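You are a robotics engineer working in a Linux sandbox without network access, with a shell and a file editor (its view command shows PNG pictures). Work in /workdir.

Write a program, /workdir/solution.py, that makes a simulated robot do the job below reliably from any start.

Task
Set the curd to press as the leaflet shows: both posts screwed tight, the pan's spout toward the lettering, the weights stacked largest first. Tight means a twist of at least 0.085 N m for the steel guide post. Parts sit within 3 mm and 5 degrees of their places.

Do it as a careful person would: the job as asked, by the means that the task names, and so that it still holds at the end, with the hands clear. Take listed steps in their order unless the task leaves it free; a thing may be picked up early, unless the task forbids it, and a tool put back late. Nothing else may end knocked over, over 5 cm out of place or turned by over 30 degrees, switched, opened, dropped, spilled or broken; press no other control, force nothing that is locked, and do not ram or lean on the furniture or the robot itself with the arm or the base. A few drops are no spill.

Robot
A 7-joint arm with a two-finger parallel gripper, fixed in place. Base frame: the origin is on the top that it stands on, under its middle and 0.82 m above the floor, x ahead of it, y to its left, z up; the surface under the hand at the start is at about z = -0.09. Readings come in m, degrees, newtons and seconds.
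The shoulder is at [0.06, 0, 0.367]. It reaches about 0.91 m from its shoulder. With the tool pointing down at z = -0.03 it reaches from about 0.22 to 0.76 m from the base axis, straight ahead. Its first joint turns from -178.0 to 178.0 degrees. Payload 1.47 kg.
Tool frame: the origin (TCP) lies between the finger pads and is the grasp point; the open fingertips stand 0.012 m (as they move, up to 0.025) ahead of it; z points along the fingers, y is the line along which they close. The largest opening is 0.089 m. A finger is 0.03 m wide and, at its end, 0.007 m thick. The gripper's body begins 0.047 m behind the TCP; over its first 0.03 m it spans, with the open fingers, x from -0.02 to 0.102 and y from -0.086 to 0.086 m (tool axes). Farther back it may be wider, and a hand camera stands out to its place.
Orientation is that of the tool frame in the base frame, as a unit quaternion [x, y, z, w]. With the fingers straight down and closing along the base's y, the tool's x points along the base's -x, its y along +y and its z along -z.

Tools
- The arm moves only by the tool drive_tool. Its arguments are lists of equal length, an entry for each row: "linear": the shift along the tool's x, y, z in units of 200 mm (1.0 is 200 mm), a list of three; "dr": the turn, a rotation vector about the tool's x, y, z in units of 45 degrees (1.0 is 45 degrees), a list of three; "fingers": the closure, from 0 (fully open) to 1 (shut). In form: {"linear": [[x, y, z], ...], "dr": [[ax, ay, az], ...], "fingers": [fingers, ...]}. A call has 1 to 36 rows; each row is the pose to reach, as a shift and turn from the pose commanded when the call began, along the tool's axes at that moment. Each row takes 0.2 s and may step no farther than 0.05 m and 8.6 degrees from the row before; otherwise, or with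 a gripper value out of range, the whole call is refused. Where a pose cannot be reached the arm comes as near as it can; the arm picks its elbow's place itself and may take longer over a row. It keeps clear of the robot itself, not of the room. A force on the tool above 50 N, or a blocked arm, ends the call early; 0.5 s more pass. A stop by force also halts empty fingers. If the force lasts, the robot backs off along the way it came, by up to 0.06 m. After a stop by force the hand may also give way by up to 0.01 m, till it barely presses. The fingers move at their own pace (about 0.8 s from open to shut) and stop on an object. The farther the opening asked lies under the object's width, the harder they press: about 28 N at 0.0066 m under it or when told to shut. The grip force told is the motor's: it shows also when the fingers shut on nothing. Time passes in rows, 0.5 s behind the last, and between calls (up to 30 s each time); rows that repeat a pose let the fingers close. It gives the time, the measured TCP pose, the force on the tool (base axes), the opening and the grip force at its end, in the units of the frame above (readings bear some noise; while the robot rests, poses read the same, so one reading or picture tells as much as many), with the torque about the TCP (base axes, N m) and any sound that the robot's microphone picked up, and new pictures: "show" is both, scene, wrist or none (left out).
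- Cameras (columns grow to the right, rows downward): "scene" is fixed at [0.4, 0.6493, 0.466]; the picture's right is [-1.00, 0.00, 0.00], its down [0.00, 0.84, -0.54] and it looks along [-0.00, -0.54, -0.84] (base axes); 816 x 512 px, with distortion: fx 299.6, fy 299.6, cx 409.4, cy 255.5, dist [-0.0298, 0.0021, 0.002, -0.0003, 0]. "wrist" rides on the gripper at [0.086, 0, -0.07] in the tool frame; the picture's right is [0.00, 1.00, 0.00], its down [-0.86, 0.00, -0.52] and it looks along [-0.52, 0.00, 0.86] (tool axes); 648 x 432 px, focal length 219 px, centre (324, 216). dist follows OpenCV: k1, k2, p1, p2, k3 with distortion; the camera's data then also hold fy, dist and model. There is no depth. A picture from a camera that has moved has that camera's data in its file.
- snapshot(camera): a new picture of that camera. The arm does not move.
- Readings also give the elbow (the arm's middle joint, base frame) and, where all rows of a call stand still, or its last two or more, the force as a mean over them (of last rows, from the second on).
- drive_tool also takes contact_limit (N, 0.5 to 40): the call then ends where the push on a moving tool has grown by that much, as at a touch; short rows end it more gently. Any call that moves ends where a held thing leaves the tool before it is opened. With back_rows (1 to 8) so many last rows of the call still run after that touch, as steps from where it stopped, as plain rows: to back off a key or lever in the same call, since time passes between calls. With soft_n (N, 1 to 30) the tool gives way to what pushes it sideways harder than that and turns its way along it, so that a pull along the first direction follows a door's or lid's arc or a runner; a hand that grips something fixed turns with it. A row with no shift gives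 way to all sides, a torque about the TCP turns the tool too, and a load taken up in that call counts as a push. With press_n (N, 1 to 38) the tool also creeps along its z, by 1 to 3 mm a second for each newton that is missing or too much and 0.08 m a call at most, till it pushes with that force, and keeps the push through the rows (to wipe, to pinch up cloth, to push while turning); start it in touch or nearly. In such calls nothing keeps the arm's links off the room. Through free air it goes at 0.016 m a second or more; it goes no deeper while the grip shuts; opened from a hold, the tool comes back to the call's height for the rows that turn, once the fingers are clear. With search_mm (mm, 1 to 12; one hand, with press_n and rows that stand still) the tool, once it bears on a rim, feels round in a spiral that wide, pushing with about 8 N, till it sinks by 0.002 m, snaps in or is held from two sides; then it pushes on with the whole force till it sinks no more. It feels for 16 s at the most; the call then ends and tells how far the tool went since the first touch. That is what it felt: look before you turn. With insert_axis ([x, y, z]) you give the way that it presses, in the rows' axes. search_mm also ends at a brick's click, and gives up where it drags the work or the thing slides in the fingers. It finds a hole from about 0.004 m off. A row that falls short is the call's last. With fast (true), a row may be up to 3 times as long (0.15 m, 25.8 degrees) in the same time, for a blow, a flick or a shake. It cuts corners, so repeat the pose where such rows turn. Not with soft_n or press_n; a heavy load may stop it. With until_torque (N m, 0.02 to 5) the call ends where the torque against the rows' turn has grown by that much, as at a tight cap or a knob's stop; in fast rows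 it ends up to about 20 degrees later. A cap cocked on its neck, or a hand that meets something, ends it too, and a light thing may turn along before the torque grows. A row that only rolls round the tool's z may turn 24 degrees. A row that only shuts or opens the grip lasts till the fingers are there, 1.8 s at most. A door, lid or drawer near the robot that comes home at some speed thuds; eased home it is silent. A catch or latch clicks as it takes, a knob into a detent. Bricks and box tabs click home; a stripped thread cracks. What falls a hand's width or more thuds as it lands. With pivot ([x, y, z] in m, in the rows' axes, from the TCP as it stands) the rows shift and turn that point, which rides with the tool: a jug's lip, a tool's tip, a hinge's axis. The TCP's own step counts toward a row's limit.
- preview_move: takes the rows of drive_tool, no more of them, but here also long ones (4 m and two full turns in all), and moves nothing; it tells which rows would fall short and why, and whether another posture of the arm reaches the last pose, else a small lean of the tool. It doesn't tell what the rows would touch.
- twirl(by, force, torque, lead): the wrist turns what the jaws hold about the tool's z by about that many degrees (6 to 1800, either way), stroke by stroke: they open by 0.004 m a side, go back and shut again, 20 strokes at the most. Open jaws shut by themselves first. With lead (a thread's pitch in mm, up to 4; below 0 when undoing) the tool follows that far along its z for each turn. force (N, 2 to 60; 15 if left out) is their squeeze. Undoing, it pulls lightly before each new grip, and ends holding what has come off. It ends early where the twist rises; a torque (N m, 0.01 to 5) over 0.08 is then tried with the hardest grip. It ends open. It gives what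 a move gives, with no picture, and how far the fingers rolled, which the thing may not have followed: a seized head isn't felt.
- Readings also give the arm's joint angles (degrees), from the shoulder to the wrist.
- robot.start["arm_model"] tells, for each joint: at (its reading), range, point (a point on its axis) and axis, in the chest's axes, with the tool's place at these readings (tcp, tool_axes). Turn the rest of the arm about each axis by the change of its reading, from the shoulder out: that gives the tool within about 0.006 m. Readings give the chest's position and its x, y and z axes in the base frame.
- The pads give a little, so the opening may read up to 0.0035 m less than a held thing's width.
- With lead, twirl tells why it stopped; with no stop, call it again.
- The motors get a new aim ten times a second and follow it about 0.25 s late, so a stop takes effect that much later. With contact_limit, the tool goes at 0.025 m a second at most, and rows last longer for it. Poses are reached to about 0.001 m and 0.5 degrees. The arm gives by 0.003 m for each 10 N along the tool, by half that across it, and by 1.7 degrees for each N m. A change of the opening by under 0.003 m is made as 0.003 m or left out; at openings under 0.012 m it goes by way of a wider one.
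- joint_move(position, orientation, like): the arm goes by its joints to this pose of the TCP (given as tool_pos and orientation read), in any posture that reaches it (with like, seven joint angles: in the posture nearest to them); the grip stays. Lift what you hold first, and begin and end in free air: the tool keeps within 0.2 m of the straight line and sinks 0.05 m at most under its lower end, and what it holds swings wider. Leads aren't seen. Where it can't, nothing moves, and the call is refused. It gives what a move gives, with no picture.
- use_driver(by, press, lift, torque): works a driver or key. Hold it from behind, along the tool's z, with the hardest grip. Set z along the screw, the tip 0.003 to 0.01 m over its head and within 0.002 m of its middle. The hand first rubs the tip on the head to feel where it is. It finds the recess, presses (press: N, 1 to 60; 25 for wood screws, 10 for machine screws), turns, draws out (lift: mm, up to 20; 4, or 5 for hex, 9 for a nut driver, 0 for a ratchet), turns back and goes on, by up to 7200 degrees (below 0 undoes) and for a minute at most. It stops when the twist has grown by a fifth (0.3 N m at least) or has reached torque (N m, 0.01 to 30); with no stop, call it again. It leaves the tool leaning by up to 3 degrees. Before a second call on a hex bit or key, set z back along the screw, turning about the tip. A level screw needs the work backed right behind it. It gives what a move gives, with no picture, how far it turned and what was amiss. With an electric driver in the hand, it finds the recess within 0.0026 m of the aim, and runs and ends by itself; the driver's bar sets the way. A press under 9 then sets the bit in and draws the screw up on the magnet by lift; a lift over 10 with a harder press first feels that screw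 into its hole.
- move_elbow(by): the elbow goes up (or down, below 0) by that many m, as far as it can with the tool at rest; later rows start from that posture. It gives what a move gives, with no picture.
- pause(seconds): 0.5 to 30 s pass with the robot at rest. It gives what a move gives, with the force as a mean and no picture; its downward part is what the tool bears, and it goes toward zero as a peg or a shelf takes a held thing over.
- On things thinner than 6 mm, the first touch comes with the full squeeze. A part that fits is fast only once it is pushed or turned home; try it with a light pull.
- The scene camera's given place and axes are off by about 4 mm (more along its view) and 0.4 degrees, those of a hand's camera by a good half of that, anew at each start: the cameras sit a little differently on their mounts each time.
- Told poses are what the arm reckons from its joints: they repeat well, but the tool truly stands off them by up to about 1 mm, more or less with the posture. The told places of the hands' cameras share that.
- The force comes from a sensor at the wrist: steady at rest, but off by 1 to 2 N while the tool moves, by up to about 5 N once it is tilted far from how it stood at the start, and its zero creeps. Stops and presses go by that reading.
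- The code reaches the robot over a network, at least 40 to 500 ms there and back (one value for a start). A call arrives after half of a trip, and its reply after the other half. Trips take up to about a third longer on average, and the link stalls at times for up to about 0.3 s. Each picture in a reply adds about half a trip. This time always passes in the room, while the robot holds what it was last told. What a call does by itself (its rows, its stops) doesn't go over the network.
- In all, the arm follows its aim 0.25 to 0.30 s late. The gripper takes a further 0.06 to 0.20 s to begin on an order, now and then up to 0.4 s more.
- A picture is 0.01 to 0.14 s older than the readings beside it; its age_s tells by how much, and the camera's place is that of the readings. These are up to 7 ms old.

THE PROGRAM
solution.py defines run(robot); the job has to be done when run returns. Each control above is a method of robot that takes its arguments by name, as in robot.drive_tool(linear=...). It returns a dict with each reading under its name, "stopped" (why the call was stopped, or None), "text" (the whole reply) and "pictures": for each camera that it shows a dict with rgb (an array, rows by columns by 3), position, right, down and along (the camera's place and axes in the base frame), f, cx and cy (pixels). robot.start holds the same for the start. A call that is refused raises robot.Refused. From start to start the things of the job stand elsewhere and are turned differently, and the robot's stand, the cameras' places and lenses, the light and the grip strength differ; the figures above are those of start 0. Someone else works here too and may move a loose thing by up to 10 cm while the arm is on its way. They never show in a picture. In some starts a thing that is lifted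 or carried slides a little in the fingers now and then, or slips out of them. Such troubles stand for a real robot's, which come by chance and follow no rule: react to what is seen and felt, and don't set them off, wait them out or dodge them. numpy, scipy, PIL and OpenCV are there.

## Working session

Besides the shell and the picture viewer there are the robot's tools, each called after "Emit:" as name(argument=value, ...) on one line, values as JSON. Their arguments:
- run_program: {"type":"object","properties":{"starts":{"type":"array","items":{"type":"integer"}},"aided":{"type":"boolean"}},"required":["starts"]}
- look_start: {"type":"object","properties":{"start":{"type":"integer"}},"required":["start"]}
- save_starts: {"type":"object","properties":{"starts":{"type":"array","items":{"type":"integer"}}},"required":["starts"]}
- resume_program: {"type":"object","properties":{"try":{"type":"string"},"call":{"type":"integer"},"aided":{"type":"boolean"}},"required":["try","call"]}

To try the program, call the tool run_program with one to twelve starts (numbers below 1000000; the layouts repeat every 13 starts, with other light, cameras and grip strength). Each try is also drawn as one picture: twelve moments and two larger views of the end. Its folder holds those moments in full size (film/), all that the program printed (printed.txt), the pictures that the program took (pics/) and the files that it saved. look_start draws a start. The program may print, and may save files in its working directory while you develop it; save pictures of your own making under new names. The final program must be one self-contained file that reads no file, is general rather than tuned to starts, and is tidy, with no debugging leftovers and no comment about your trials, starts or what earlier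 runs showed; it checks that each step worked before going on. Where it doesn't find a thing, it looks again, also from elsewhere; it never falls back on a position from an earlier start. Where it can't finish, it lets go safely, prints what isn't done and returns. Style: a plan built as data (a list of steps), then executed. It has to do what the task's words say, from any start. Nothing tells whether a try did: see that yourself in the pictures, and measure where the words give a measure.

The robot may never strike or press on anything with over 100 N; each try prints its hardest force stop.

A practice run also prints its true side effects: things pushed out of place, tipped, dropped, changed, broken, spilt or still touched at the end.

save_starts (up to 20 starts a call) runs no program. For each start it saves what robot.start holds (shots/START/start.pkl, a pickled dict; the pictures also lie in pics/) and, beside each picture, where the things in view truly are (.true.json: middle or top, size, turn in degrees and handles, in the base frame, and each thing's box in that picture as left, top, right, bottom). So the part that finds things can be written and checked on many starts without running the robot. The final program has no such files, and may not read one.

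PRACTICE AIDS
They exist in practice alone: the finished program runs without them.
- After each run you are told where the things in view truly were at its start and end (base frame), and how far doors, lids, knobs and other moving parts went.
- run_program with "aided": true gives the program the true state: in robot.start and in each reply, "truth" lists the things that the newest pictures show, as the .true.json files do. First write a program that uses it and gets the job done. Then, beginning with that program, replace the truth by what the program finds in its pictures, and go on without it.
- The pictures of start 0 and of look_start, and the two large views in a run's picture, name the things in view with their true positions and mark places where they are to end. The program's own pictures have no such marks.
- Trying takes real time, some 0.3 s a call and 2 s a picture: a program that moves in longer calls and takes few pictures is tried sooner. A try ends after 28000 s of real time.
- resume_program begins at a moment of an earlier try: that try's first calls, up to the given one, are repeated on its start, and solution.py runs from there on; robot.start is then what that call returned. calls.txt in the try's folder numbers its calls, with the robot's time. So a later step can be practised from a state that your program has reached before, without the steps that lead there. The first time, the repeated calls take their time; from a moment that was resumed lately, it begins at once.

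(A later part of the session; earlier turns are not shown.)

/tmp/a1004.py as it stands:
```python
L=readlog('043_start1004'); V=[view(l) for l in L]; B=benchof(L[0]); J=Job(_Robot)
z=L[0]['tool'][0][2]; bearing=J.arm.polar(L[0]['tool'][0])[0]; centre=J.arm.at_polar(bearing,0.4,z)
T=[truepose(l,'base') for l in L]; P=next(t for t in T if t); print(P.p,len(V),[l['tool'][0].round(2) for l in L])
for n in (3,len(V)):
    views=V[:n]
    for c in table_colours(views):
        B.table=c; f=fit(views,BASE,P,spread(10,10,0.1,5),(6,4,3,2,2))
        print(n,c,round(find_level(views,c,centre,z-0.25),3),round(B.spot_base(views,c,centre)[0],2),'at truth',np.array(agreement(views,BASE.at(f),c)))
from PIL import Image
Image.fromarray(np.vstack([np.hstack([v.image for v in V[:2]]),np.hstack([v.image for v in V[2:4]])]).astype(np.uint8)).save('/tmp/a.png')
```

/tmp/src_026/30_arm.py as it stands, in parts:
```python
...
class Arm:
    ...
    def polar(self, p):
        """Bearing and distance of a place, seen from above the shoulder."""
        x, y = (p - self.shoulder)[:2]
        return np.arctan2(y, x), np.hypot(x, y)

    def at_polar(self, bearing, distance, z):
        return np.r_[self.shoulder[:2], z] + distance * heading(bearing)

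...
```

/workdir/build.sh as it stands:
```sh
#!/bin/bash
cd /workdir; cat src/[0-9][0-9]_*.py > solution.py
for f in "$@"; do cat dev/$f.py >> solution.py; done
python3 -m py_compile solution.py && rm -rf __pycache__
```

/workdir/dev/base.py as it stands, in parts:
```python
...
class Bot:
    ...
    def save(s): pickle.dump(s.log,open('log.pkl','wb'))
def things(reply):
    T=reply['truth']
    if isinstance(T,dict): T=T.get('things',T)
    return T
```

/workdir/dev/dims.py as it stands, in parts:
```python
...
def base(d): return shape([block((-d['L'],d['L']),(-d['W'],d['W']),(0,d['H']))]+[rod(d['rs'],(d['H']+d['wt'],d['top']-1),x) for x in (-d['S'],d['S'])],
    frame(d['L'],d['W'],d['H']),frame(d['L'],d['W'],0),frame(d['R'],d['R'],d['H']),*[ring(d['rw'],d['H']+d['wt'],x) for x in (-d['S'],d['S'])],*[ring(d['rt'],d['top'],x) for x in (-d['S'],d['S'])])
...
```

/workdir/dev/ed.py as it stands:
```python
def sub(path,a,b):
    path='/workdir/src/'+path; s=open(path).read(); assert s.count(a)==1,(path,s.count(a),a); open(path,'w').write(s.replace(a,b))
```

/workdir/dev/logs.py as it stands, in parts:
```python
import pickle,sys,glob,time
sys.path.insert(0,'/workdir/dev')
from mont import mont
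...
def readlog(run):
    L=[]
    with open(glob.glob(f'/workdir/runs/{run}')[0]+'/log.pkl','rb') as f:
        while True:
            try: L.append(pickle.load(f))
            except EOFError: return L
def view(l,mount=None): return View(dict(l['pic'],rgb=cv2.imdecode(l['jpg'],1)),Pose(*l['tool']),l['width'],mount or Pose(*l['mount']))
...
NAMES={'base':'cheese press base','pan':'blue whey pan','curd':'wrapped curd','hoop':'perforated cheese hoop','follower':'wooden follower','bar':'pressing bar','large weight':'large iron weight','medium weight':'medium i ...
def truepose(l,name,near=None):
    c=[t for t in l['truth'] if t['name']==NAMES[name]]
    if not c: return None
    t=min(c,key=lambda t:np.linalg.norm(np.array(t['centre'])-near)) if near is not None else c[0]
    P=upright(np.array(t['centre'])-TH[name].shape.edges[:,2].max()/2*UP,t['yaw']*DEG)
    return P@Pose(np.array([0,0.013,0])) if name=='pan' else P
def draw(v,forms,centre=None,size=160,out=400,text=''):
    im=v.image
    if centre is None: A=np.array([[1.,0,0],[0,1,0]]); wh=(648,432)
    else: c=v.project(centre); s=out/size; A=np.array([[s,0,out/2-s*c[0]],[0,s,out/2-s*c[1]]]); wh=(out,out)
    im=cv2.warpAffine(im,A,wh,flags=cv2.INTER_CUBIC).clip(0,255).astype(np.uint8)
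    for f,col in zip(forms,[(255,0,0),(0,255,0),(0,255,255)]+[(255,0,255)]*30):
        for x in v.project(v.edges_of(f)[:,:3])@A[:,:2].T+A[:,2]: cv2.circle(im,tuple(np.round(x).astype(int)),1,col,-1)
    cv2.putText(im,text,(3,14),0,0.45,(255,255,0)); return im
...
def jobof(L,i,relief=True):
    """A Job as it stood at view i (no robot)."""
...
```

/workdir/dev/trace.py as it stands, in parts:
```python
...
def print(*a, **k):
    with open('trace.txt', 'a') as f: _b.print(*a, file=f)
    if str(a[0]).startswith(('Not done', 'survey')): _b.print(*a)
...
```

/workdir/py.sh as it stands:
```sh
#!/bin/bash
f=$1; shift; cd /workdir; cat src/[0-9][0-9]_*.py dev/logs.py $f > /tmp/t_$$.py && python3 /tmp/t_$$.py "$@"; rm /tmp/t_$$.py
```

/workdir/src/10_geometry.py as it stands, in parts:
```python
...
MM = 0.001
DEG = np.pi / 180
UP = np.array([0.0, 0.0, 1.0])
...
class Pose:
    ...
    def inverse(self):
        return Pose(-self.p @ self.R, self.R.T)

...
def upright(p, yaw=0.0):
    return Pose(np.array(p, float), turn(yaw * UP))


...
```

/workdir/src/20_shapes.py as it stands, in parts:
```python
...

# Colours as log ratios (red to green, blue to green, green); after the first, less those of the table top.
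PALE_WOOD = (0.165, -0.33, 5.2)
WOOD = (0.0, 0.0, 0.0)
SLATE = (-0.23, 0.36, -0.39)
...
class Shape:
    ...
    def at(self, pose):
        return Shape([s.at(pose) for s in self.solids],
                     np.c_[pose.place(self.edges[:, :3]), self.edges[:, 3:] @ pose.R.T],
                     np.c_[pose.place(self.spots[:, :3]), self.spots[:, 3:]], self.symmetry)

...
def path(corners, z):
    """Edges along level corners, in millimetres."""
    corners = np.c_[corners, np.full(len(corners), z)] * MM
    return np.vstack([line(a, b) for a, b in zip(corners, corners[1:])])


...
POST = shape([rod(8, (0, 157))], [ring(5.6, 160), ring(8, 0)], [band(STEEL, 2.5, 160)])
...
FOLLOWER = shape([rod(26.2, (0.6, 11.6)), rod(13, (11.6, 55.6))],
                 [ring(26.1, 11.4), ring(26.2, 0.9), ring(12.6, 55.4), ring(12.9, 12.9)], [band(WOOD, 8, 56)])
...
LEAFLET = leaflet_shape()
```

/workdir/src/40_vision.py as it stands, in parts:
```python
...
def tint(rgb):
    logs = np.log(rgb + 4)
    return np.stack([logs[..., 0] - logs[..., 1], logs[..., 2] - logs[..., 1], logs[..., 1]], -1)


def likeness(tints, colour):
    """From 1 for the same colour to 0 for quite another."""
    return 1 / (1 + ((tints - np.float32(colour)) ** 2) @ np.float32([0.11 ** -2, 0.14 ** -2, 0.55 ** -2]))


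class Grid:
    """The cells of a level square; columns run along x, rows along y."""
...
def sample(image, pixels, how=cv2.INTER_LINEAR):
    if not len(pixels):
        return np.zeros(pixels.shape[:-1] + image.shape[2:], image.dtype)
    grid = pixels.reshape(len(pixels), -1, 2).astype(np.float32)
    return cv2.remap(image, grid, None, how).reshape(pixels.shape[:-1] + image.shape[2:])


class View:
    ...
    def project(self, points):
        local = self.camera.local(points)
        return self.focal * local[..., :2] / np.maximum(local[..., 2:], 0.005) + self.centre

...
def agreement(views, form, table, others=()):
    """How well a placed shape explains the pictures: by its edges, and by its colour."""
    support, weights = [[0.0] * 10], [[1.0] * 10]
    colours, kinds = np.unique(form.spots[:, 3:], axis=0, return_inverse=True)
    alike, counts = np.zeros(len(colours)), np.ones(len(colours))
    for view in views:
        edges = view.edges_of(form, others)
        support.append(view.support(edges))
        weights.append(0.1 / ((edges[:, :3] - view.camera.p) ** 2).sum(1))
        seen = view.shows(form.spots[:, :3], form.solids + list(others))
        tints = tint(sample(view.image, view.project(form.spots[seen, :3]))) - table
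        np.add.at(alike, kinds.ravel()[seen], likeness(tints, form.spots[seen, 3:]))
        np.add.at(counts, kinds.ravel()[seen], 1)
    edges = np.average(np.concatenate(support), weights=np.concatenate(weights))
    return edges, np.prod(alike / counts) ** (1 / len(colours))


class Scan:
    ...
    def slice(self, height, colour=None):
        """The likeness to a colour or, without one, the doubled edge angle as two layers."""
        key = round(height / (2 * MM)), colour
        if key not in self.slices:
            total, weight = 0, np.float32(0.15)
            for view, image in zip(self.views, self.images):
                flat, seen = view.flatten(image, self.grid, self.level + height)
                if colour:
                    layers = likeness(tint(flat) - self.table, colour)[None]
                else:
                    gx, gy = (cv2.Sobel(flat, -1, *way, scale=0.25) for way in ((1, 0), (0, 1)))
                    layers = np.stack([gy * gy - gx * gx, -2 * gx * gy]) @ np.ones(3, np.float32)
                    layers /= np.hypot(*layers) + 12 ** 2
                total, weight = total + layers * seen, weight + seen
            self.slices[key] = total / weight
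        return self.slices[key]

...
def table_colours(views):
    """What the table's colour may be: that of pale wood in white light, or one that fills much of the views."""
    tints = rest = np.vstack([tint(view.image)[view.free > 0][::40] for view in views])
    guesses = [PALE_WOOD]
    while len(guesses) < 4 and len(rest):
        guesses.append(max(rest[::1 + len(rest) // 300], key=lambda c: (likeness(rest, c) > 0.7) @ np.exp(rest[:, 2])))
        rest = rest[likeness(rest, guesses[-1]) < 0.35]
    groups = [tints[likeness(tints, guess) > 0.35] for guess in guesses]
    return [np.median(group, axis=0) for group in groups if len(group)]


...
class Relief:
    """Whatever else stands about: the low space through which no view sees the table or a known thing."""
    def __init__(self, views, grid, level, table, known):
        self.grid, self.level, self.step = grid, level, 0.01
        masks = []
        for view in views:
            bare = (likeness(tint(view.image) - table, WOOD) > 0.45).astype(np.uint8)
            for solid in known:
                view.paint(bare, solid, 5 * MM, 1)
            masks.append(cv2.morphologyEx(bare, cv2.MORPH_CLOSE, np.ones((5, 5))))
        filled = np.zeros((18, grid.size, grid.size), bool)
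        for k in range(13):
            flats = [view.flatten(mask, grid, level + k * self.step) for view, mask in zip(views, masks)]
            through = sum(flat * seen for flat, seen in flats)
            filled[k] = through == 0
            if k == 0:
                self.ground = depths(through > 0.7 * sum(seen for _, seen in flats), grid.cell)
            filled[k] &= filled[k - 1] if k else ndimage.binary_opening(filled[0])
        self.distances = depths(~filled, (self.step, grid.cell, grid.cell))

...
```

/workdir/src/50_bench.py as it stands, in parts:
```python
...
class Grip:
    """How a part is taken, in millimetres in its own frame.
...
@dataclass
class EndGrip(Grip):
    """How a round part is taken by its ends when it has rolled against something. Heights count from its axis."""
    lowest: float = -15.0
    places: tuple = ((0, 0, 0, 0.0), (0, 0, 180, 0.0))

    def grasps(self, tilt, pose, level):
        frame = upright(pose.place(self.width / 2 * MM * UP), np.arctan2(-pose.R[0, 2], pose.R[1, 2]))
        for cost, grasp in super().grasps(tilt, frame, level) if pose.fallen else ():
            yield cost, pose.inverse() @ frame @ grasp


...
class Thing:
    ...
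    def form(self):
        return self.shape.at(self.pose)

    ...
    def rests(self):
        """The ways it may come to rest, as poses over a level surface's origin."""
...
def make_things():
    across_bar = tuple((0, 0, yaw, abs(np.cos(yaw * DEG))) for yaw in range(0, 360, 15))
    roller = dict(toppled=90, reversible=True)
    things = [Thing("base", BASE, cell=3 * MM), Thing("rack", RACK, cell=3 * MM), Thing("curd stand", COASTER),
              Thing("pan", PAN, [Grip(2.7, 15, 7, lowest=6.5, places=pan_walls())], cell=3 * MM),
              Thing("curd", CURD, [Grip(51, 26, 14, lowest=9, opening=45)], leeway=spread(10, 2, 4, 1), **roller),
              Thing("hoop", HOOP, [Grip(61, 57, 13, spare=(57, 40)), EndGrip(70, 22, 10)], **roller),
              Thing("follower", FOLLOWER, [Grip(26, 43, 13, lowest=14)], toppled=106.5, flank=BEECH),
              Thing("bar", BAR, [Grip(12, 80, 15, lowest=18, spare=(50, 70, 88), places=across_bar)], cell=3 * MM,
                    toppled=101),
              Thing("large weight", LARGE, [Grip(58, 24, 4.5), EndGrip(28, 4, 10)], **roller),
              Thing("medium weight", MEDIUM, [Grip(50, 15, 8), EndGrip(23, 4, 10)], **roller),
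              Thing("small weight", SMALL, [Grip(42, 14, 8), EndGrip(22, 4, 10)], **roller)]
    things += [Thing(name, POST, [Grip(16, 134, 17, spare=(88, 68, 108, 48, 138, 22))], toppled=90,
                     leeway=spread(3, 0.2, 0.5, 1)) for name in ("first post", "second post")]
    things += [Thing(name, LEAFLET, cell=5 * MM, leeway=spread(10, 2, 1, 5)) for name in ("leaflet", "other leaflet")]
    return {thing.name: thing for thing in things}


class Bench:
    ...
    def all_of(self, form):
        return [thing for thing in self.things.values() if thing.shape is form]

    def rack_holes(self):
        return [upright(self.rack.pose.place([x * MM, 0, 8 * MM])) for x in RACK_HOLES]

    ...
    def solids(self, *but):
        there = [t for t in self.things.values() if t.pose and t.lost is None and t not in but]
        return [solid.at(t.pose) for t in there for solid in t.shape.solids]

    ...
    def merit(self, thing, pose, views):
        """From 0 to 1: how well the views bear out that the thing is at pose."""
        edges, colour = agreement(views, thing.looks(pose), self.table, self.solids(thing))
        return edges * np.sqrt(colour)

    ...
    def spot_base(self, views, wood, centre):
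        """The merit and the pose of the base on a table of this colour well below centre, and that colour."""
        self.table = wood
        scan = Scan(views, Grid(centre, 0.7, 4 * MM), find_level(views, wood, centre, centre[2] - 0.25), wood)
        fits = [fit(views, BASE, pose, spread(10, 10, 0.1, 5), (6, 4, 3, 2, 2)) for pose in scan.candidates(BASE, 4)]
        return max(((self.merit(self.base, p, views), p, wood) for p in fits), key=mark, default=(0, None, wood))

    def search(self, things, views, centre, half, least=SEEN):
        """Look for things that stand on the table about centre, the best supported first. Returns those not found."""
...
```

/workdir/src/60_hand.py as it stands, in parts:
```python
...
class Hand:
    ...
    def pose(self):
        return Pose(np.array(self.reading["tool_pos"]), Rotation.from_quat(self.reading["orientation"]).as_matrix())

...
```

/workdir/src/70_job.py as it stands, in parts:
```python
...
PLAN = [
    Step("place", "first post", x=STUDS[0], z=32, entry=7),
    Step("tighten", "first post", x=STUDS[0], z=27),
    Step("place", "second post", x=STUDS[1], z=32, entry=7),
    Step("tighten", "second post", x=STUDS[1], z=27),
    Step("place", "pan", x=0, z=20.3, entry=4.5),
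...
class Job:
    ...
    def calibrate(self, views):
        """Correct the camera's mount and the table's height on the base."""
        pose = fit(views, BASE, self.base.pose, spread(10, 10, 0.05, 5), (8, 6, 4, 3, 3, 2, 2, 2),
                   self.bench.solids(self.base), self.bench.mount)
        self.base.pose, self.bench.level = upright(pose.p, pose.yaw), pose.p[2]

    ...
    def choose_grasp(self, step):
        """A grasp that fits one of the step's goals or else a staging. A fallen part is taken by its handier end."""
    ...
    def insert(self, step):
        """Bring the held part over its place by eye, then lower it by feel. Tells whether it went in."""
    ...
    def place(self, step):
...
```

```bash
cd /workdir && cp -r src /tmp/src_043 && grep -n "likeness" src/*.py dev/*.py | cut -c1-190 && cat > /tmp/e1.py <<'EOF'
import sys
sys.path.insert(0,'/workdir/dev')
from ed import sub
sub('20_shapes.py','''# Colours as log ratios (red to green, blue to green, green); after the first, less those of the table top.
PALE_WOOD = (0.165, -0.33, 5.2)
''','''# Colours as log ratios (red to green, blue to green, green); after the first two, less those of the table top.
PALE_WOOD = (0.165, -0.33, 5.2)
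OVERLIT_WOOD = (0.165, -0.33, 5.6)
''')
sub('40_vision.py','''    """From 1 for the same colour to 0 for quite another."""
    return 1 / (1 + ((tints - np.float32(colour)) ** 2) @ np.float32([0.11 ** -2, 0.14 ** -2, 0.55 ** -2]))
''','''    """From 1 for the same colour to 0 for quite another. A bright colour may also show cut off at 255."""
    rgb = np.exp(np.asarray(colour) @ [[1, 0, 0], [0, 0, 1], [1, 1, 1]]) - 4
    looks = [colour] + [tint(np.minimum(gain * rgb, 255)) for gain in (0.9, 1.15) if (gain * rgb > 255).any()]
    weights = np.float32([0.11, 0.14, 0.55]) ** -2
    return 1 / (1 + np.min([(tints - np.float32(look)) ** 2 @ weights for look in looks], axis=0))
''')
sub('40_vision.py','''        tints = tint(sample(view.image, view.project(form.spots[seen, :3]))) - table
        np.add.at(alike, kinds.ravel()[seen], likeness(tints, form.spots[seen, 3:]))
''','''        tints = tint(sample(view.image, view.project(form.spots[seen, :3])))
        np.add.at(alike, kinds.ravel()[seen], likeness(tints, table + form.spots[seen, 3:]))
''')
sub('40_vision.py','likeness(tint(flat) - self.table, colour)[None]','likeness(tint(flat), self.table + colour)[None]')
sub('40_vision.py','likeness(tint(view.image) - table, WOOD) > 0.45','likeness(tint(view.image), table) > 0.45')
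sub('40_vision.py','''    """What the table's colour may be: that of pale wood in white light, or one that fills much of the views."""''',
'''    """What the table's colour may be: that of pale wood, plain or overlit, or one that fills much of the views."""''')
sub('40_vision.py','''for group in groups if len(group)]
''','''for group in groups if len(group)] + [np.array(OVERLIT_WOOD)]
''')
EOF
python3 /tmp/e1.py && ./py.sh /tmp/a1004.py && cat > /tmp/c1004.py <<'EOF'
L=readlog('043_start1004'); V=[view(l) for l in L]; J=Job(_Robot); B=J.bench; B.mount=V[0].mount
for v in V: v.mount=B.mount
z=L[0]['tool'][0][2]; centre=J.arm.at_polar(J.arm.polar(L[0]['tool'][0])[0],0.4,z)
m,p,B.table=max((B.spot_base(V[:3],c,centre) for c in table_colours(V[:3])),key=mark); B.base.pose=p; B.level=p.p[2]; print(m,B.table)
J.calibrate(V); views=[V[k] for k in (0,1,4,5)]
posts,leaflets=B.all_of(POST),B.all_of(LEAFLET)
missing=[t for t in B.things.values() if t not in posts+leaflets+[B.base]]
print(B.search(leaflets,views,p.p,0.75,0.34)); print([t.name for t in B.search(missing,views,p.p,0.6)])
for t in B.things.values():
    if t.pose:
        T=t.name in NAMES and truepose(L[4],t.name); print(t.name,round(B.merit(t,t.pose,views),2),T and (t.pose.p-T.p)*1000)
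for post,hole in zip(posts,B.rack_holes()): post.pose=hole
R=Relief(views,Grid(p.p,0.7,6*MM),B.level,B.table,B.solids(*leaflets))
h=(R.distances<0).sum(0); im=cv2.resize(np.dstack([h*19,(R.ground>0)*120,0*h]).astype(np.uint8),(432,432),interpolation=0)
from PIL import Image
bare=[np.dstack([likeness(tint(v.image),B.table)*255]*3) for v in views[2:]]
Image.fromarray(np.vstack([np.hstack([draw(v,[t.form for t in B.things.values() if t.pose]) for v in views[2:]]+[im]),np.hstack(bare+[im*0])]).astype(np.uint8)).save('/tmp/a.png')
EOF
./py.sh /tmp/c1004.py
```

```text
src/40_vision.py:14:def likeness(tints, colour):
src/40_vision.py:179:        np.add.at(alike, kinds.ravel()[seen], likeness(tints, form.spots[seen, 3:]))
src/40_vision.py:195:        """The likeness to a colour or, without one, the doubled edge angle as two layers."""
src/40_vision.py:202:                    layers = likeness(tint(flat) - self.table, colour)[None]
src/40_vision.py:248:        guesses.append(max(rest[::1 + len(rest) // 300], key=lambda c: (likeness(rest, c) > 0.7) @ np.exp(rest[:, 2])))
src/40_vision.py:249:        rest = rest[likeness(rest, guesses[-1]) < 0.35]
src/40_vision.py:250:    groups = [tints[likeness(tints, guess) > 0.35] for guess in guesses]
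src/40_vision.py:259:        wood = (likeness(tints, colour) > 0.35) & (view.free > 0)
src/40_vision.py:284:            bare = (likeness(tint(view.image) - table, WOOD) > 0.45).astype(np.uint8)
dev/solution_028.py:435:def likeness(tints, colour):
dev/solution_028.py:600:        np.add.at(alike, kinds.ravel()[seen], likeness(tints, form.spots[seen, 3:]))
dev/solution_028.py:616:        """The likeness to a colour or, without one, the doubled edge angle as two layers."""
dev/solution_028.py:623:                    layers = likeness(tint(flat) - self.table, colour)[None]
dev/solution_028.py:670:        wood = (likeness(tints, (0.165, -0.33, 5.2)) > 0.35) & (view.free > 0)
dev/solution_028.py:691:            bare = (likeness(tint(view.image) - table, WOOD) > 0.45).astype(np.uint8)
[ 0.55 -0.21 -0.09] 6 [array([0.44, 0.32, 0.35]), array([0.54, 0.13, 0.35]), array([0.27, 0.45, 0.35]), array([0.02, 0.5 , 0.35]), array([ 0.54, -0.13,  0.35]), array([ 0.41, -0.35,  0.35])]
3 [ 0.21 -0.29  5.32] -0.089 0.51 at truth [0.68 0.55]
3 [ 0.   -0.18  5.55] -0.088 0.28 at truth [0.68 0.17]
3 [ 0.26 -0.3   5.25] -0.095 0.45 at truth [0.68 0.43]
3 [ 0.31 -0.45  4.86] -0.203 0.1 at truth [0.68 0.21]
3 [ 0.17 -0.33  5.6 ] -0.088 0.63 at truth [0.68 0.84]
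6 [ 0.21 -0.3   5.31] -0.089 0.49 at truth [0.66 0.55]
6 [ 0.   -0.13  5.55] -0.092 0.25 at truth [0.66 0.14]
6 [ 0.26 -0.31  5.24] -0.092 0.43 at truth [0.66 0.42]
6 [ 0.28 -0.48  4.77] -0.318 0.07 at truth [0.66 0.2 ]
6 [ 0.17 -0.33  5.6 ] -0.089 0.6 at truth [0.66 0.83]
0.6290757039380751 [ 0.17 -0.33  5.6 ]
[Thing(name='other leaflet', shape=Shape(solids=[Solid(pose=Pose(p=array([ 0.  , -0.02,  0.13]), R=array([[ 1.  ,  0.  ,  0.  ],
       [ 0.  ,  0.87,  0.48],
       [ 0.  , -0.48,  0.87]])), half=array([0.21, 0.  , 0.15]), round=False), Solid(pose=Pose(p=array([0.  , 0.02, 0.03]), R=array([[1., 0., 0.],
       [0., 1., 0.],
       [0., 0., 1.]])), half=array([0.2 , 0.08, 0.03]), round=False), Solid(pose=Pose(p=array([0.  , 0.04, 0.06]), R=array([[1., 0., 0.],
       [0., 1., 0.],
       [0., 0., 1.]])), half=array([0.2 , 0.06, 0.06]), round=False), Solid(pose=Pose(p=array([0.  , 0.06, 0.09]), R=array([[1., 0., 0.],
       [0., 1., 0.],
       [0., 0., 1.]])), half=array([0.2 , 0.04, 0.09]), round=False)], edges=array([[ 0.21,  0.05,  0.27, -1.  ,  0.  ,  0.  ],
       [ 0.2 ,  0.05,  0.27, -1.  ,  0.  ,  0.  ],
       [ 0.2 ,  0.05,  0.27, -1.  ,  0.  ,  0.  ],
       ...,
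       [ 0.21,  0.04,  0.25,  0.  ,  0.48,  0.87],
       [ 0.21,  0.05,  0.26,  0.  ,  0.48,  0.87],
       [ 0.21,  0.05,  0.26,  0.  ,  0.48,  0.87]], shape=(242, 6)), spots=array([[-0.2 , -0.09,  0.01, -0.14,  0.27, -0.04],
       [ 0.2 , -0.09,  0.01, -0.14,  0.27, -0.04],
       [-0.2 , -0.08,  0.04, -0.14,  0.27, -0.04],
       [ 0.2 , -0.08,  0.04, -0.14,  0.27, -0.04],
       [-0.2 , -0.06,  0.07, -0.14,  0.27, -0.04],
       [ 0.2 , -0.06,  0.07, -0.14,  0.27, -0.04],
       [-0.2 , -0.04,  0.1 , -0.14,  0.27, -0.04],
       [ 0.2 , -0.04,  0.1 , -0.14,  0.27, -0.04],
       [-0.2 , -0.03,  0.13, -0.14,  0.27, -0.04],
       [ 0.2 , -0.03,  0.13, -0.14,  0.27, -0.04],
       [-0.2 , -0.01,  0.16, -0.14,  0.27, -0.04],
       [ 0.2 , -0.01,  0.16, -0.14,  0.27, -0.04],
       [-0.2 ,  0.01,  0.19, -0.14,  0.27, -0.04],
       [ 0.2 ,  0.01,  0.19, -0.14,  0.27, -0.04],
       [-0.2 ,  0.02,  0.22, -0.14,  0.27, -0.04],
       [ 0.2 ,  0.02,  0.22, -0.14,  0.27, -0.04],
       [-0.2 ,  0.04,  0.25, -0.14,  0.27, -0.04],
       [ 0.2 ,  0.04,  0.25, -0.14,  0.27, -0.04],
       [-0.22, -0.1 ,  0.  ,  0.  ,  0.  ,  0.  ],
       [ 0.22, -0.1 ,  0.  ,  0.  ,  0.  ,  0.  ],
       [-0.22, -0.09,  0.01,  0.  ,  0.  ,  0.  ],
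       [ 0.22, -0.09,  0.01,  0.  ,  0.  ,  0.  ],
       [-0.22, -0.09,  0.02,  0.  ,  0.  ,  0.  ],
       [ 0.22, -0.09,  0.02,  0.  ,  0.  ,  0.  ],
       [-0.22, -0.08,  0.03,  0.  ,  0.  ,  0.  ],
       [ 0.22, -0.08,  0.03,  0.  ,  0.  ,  0.  ],
       [-0.22, -0.08,  0.04,  0.  ,  0.  ,  0.  ],
       [ 0.22, -0.08,  0.04,  0.  ,  0.  ,  0.  ],
       [-0.22, -0.07,  0.05,  0.  ,  0.  ,  0.  ],
       [ 0.22, -0.07,  0.05,  0.  ,  0.  ,  0.  ],
       [-0.22, -0.07,  0.06,  0.  ,  0.  ,  0.  ],
       [ 0.22, -0.07,  0.06,  0.  ,  0.  ,  0.  ],
       [-0.12, -0.09,  0.01, -0.14,  0.27, -0.04],
       [-0.04, -0.09,  0.01, -0.14,  0.27, -0.04],
       [ 0.04, -0.09,  0.01, -0.14,  0.27, -0.04],
       [ 0.12, -0.09,  0.01, -0.14,  0.27, -0.04],
       [-0.12, -0.03,  0.13, -0.14,  0.27, -0.04],
       [-0.04, -0.03,  0.13, -0.14,  0.27, -0.04],
       [ 0.04, -0.03,  0.13, -0.14,  0.27, -0.04],
       [ 0.12, -0.03,  0.13, -0.14,  0.27, -0.04],
       [-0.12,  0.04,  0.25, -0.14,  0.27, -0.04],
       [-0.04,  0.04,  0.25, -0.14,  0.27, -0.04],
       [ 0.04,  0.04,  0.25, -0.14,  0.27, -0.04],
       [ 0.12,  0.04,  0.25, -0.14,  0.27, -0.04],
       [-0.2 , -0.11,  0.  ,  0.  ,  0.  ,  0.  ],
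       [-0.15, -0.11,  0.  ,  0.  ,  0.  ,  0.  ],
       [-0.1 , -0.11,  0.  ,  0.  ,  0.  ,  0.  ],
       [-0.05, -0.11,  0.  ,  0.  ,  0.  ,  0.  ],
       [ 0.  , -0.11,  0.  ,  0.  ,  0.  ,  0.  ],
       [ 0.05, -0.11,  0.  ,  0.  ,  0.  ,  0.  ],
       [ 0.1 , -0.11,  0.  ,  0.  ,  0.  ,  0.  ],
       [ 0.15, -0.11,  0.  ,  0.  ,  0.  ,  0.  ],
       [ 0.2 , -0.11,  0.  ,  0.  ,  0.  ,  0.  ]]), symmetry=6.283185307179586), grips=(), cell=0.005, toppled=None, flank=None, reversible=False, leeway=array([0.01, 0.01, 0.  , 0.02, 0.02, 0.09]), grip=None, pose=None, seat=None, lost=None)]
[]
base 0.64 [ 1.32  2.11 -0.97]
rack 0.64 False
curd stand 0.7 False
pan 0.51 [ 1.46  3.2  -1.92]
curd 0.75 [ 0.05  1.94 -0.69]
hoop 0.62 [ 1.16  2.17 -0.22]
follower 0.49 [ 1.26  2.81 -2.16]
bar 0.66 [ 2.63  1.3  -0.43]
large weight 0.7 [-0.15  2.05 -0.54]
medium weight 0.72 [ 0.14  3.67 -0.29]
small weight 0.67 [ 2.56  2.34 -0.38]
leaflet 0.61 False
```

View /tmp/a.png

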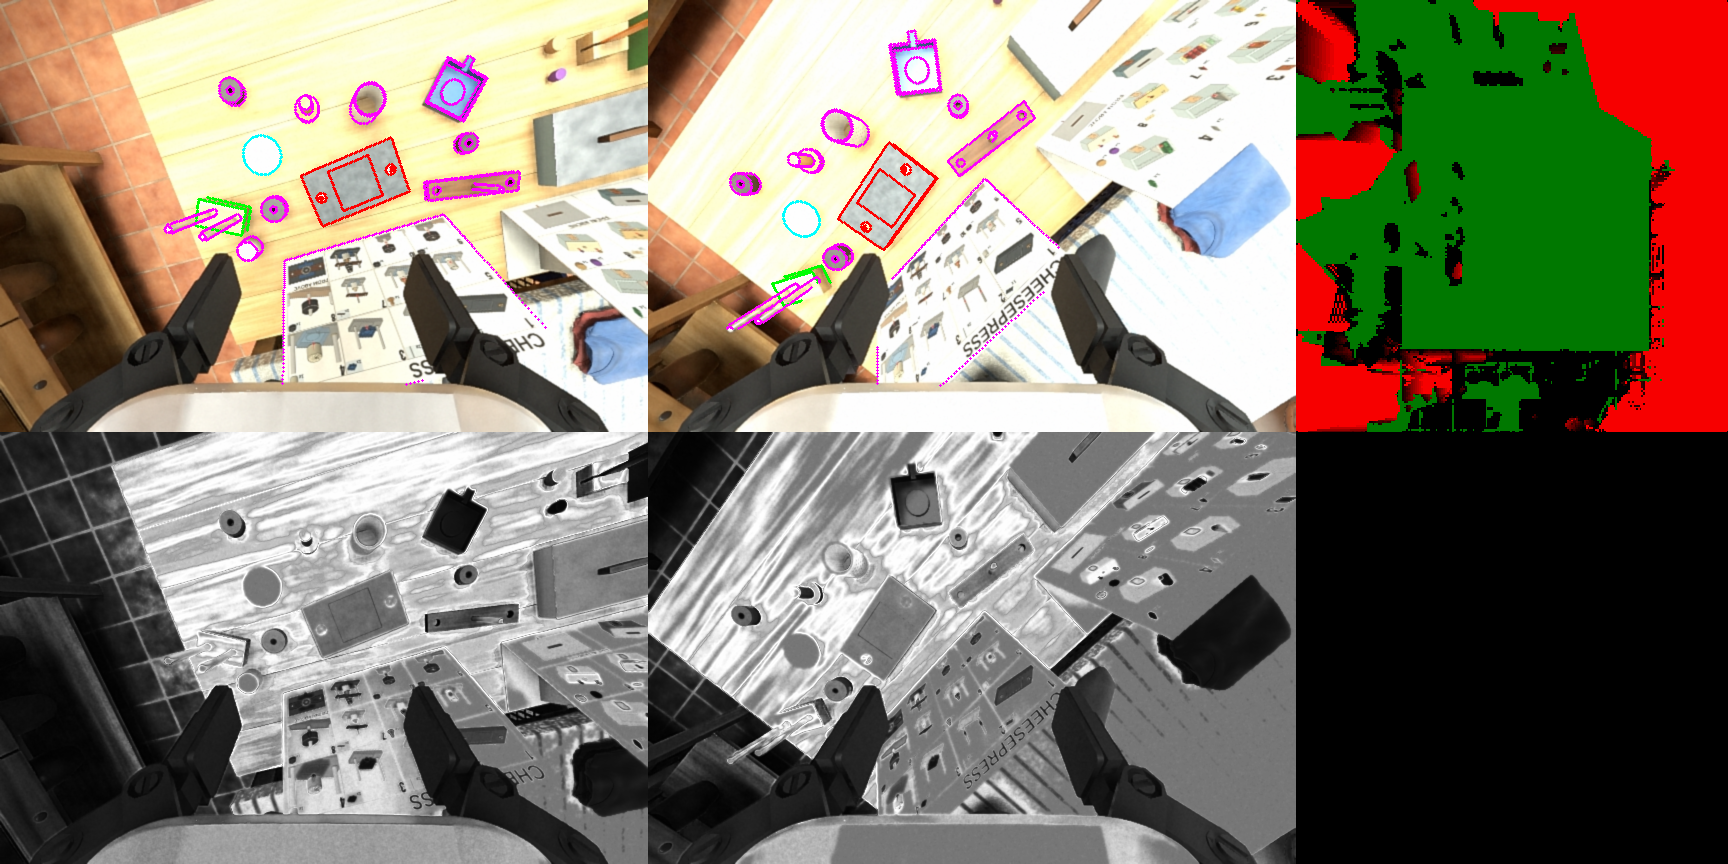

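```bash
cd /workdir && sed -i 's/for gain in (0.9, 1.15)/for gain in (0.9, 1.05)/' src/40_vision.py && sed -i 's/print(B.search(leaflets,views,p.p,0.75,0.34))/print(len(B.search(leaflets,views,p.p,0.75,0.34)))/' /tmp/c1004.py && ./py.sh /tmp/c1004.py
```

```text
0.6289256400712557 [ 0.17 -0.33  5.6 ]
1
[]
base 0.64 [ 1.32  2.11 -0.97]
rack 0.66 False
curd stand 0.7 False
pan 0.54 [ 1.46  3.2  -1.92]
curd 0.75 [ 0.04  1.95 -0.69]
hoop 0.62 [ 1.15  2.15 -0.22]
follower 0.47 [ 1.26  2.81 -2.17]
bar 0.66 [ 2.63  1.3  -0.43]
large weight 0.7 [-0.15  2.05 -0.55]
medium weight 0.72 [ 0.14  3.66 -0.3 ]
small weight 0.67 [ 2.56  2.34 -0.38]
leaflet 0.62 False
```

View /tmp/a.png

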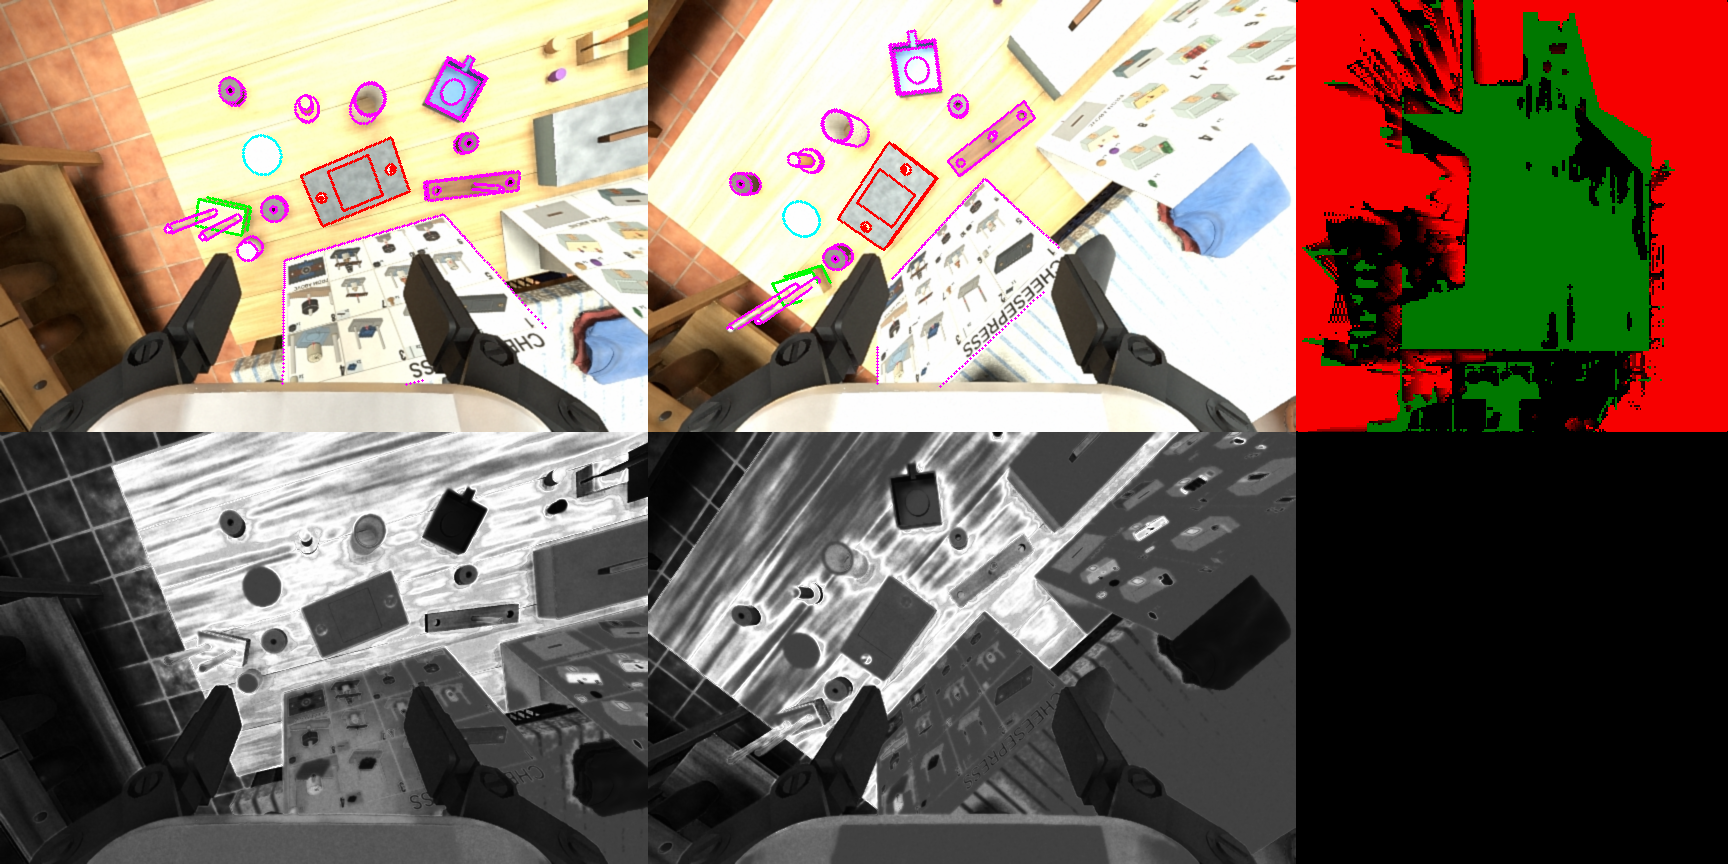

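```bash
cd /workdir && cat > /tmp/e2.py <<'EOF'
import sys
sys.path.insert(0,'/workdir/dev')
from ed import sub
sub('50_bench.py','''class EndGrip(Grip):
    """How a round part is taken by its ends when it has rolled against something. Heights count from its axis."""
    lowest: float = -15.0
    places: tuple = ((0, 0, 0, 0.0), (0, 0, 180, 0.0))

    def grasps(self, tilt, pose, level):
        frame = upright(pose.place(self.width / 2 * MM * UP), np.arctan2(-pose.R[0, 2], pose.R[1, 2]))
        for cost, grasp in super().grasps(tilt, frame, level) if pose.fallen else ():
            yield cost, pose.inverse() @ frame @ grasp
''','''class LyingGrip(Grip):
    """Another way to take a round part that has rolled far or against something. Heights count from its axis."""
    lowest: float = -15.0
    along: float = 0.0

    def grasps(self, tilt, pose, level):
        frame = upright(pose.place(self.along * MM * UP), np.arctan2(-pose.R[0, 2], pose.R[1, 2]))
        for cost, grasp in super().grasps(tilt, frame, level) if pose.fallen else ():
            yield cost, pose.inverse() @ frame @ grasp


def by_ends(length, height):
    return LyingGrip(length, height, 10, along=length / 2, places=((0, 0, 0, 0.0), (0, 0, 180, 0.0)))
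''')
sub('50_bench.py','EndGrip(70, 22, 10)','by_ends(70, 22)')
sub('50_bench.py','EndGrip(28, 4, 10)','by_ends(28, 4)')
sub('50_bench.py','EndGrip(23, 4, 10)','by_ends(23, 4)')
sub('50_bench.py','EndGrip(22, 4, 10)','by_ends(22, 4)')
sub('50_bench.py','[Grip(26, 43, 13, lowest=14)], toppled=106.5','[Grip(26, 43, 13, lowest=14), across_disc], toppled=106.5')
sub('50_bench.py','''    roller = dict(''','''    across_disc = LyingGrip(52.4, 0, 10, lowest=-22, along=6, places=((0, 0, 90, 4.0), (0, 0, 270, 4.0)))
    roller = dict(''')
EOF
python3 /tmp/e2.py && cat dev/lay.py && cat > /tmp/a169.py <<'EOF'
L=readlog('043_start169')
J=jobof(L,len(L)-1); t=J.things['follower']; t.lost=None; P0=t.pose; step=PLAN[7]
t0=time.time(); g=J.choose_grasp(step); tool=t.pose@g
print(type(t.grip).__name__,tool.p*1000,tool.R[:,2],time.time()-t0)
mid=P0.place(FOLLOWER.middle)
for r in (0.70,0.75,0.8):
    out=[]
    for a in range(0,360,20):
        b=J.arm.polar(mid)[0]; t.pose=upright(J.arm.at_polar(b,r,J.bench.level),b+(a+90)*DEG)@t.rests()[1]; t.lost=None
        try: g=J.choose_grasp(step); out.append(type(t.grip).__name__[0])
        except Trouble: out.append('-')
    print(r,''.join(out),flush=True)
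EOF
./py.sh /tmp/a169.py
```

```text
# ---- dev: lay rollers on their side first, and force the end grip once
_LAID, _FORCE = set(), set()
_place, _choose, _best = Job.place, Job.choose_grasp, Job.best_grasp
def _lay_place(self, step):
    thing = self.things[step.part]
    if len(thing.grips) > 1 and step.part not in _LAID and not self.hand.held and thing.lost is None and not thing.pose.fallen:
        _LAID.add(step.part); rest = thing.rests()[1]
        for spot in self.free_spots(thing, rest)[:4]:
            lying = [t for yaw in range(0, 360, 30) for t in thing.shape.turns(upright(spot, yaw * DEG) @ rest)]
            cost, grasp = _best(self, thing, thing.grips[0], thing.pose, lying, HOVER)
            if cost < 40:
                print(f'INJECT laying {step.part} at {spot / MM}')
                self.choose_grasp = lambda step: grasp
                try: self.take(step)
                finally: del self.choose_grasp
                self.put_down(step, lying); _FORCE.add(step.part)
                break
    return _place(self, step)
def _forced_best(self, thing, grip, pose, goals, lift):
    if thing.name in _FORCE and grip is thing.grips[0] and pose.fallen and np.linalg.norm(pose.p - thing.pose.p) < 0.08 and _sys._getframe(1).f_code.co_name == 'choose_grasp':
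        return np.inf, None
    return _best(self, thing, grip, pose, goals, lift)
_take = Job.take
def _forced_take(self, step):
    out = _take(self, step); print('INJECT took with', type(self.hand.held.grip).__name__, out); _FORCE.discard(step.part); return out
Job.place, Job.best_grasp, Job.take = _lay_place, _forced_best, _forced_take
LyingGrip [562.22 580.67 -51.84] [ 0.06  0.47 -0.88] 10.369000434875488
0.7 LLLLLLGGGLLGGGLLLL
0.75 LLL----GGGGG----LL
Still running in the background as job /tmp/bash_jobs.1000/0cab56df71c3 (pid 15744).
```

```bash
cd /workdir && kill -- -$(cat /tmp/bash_jobs.1000/0cab56df71c3/pid); sed -i "s/if len(thing.grips) > 1 and/if thing.name == 'follower' and/" dev/lay.py && awk 'length>120' src/*.py; ./build.sh trace lay; nproc; free -g | head -2
```

```text
2
               total        used        free      shared  buff/cache   available
Mem:               3           0           3           0           0           3
```

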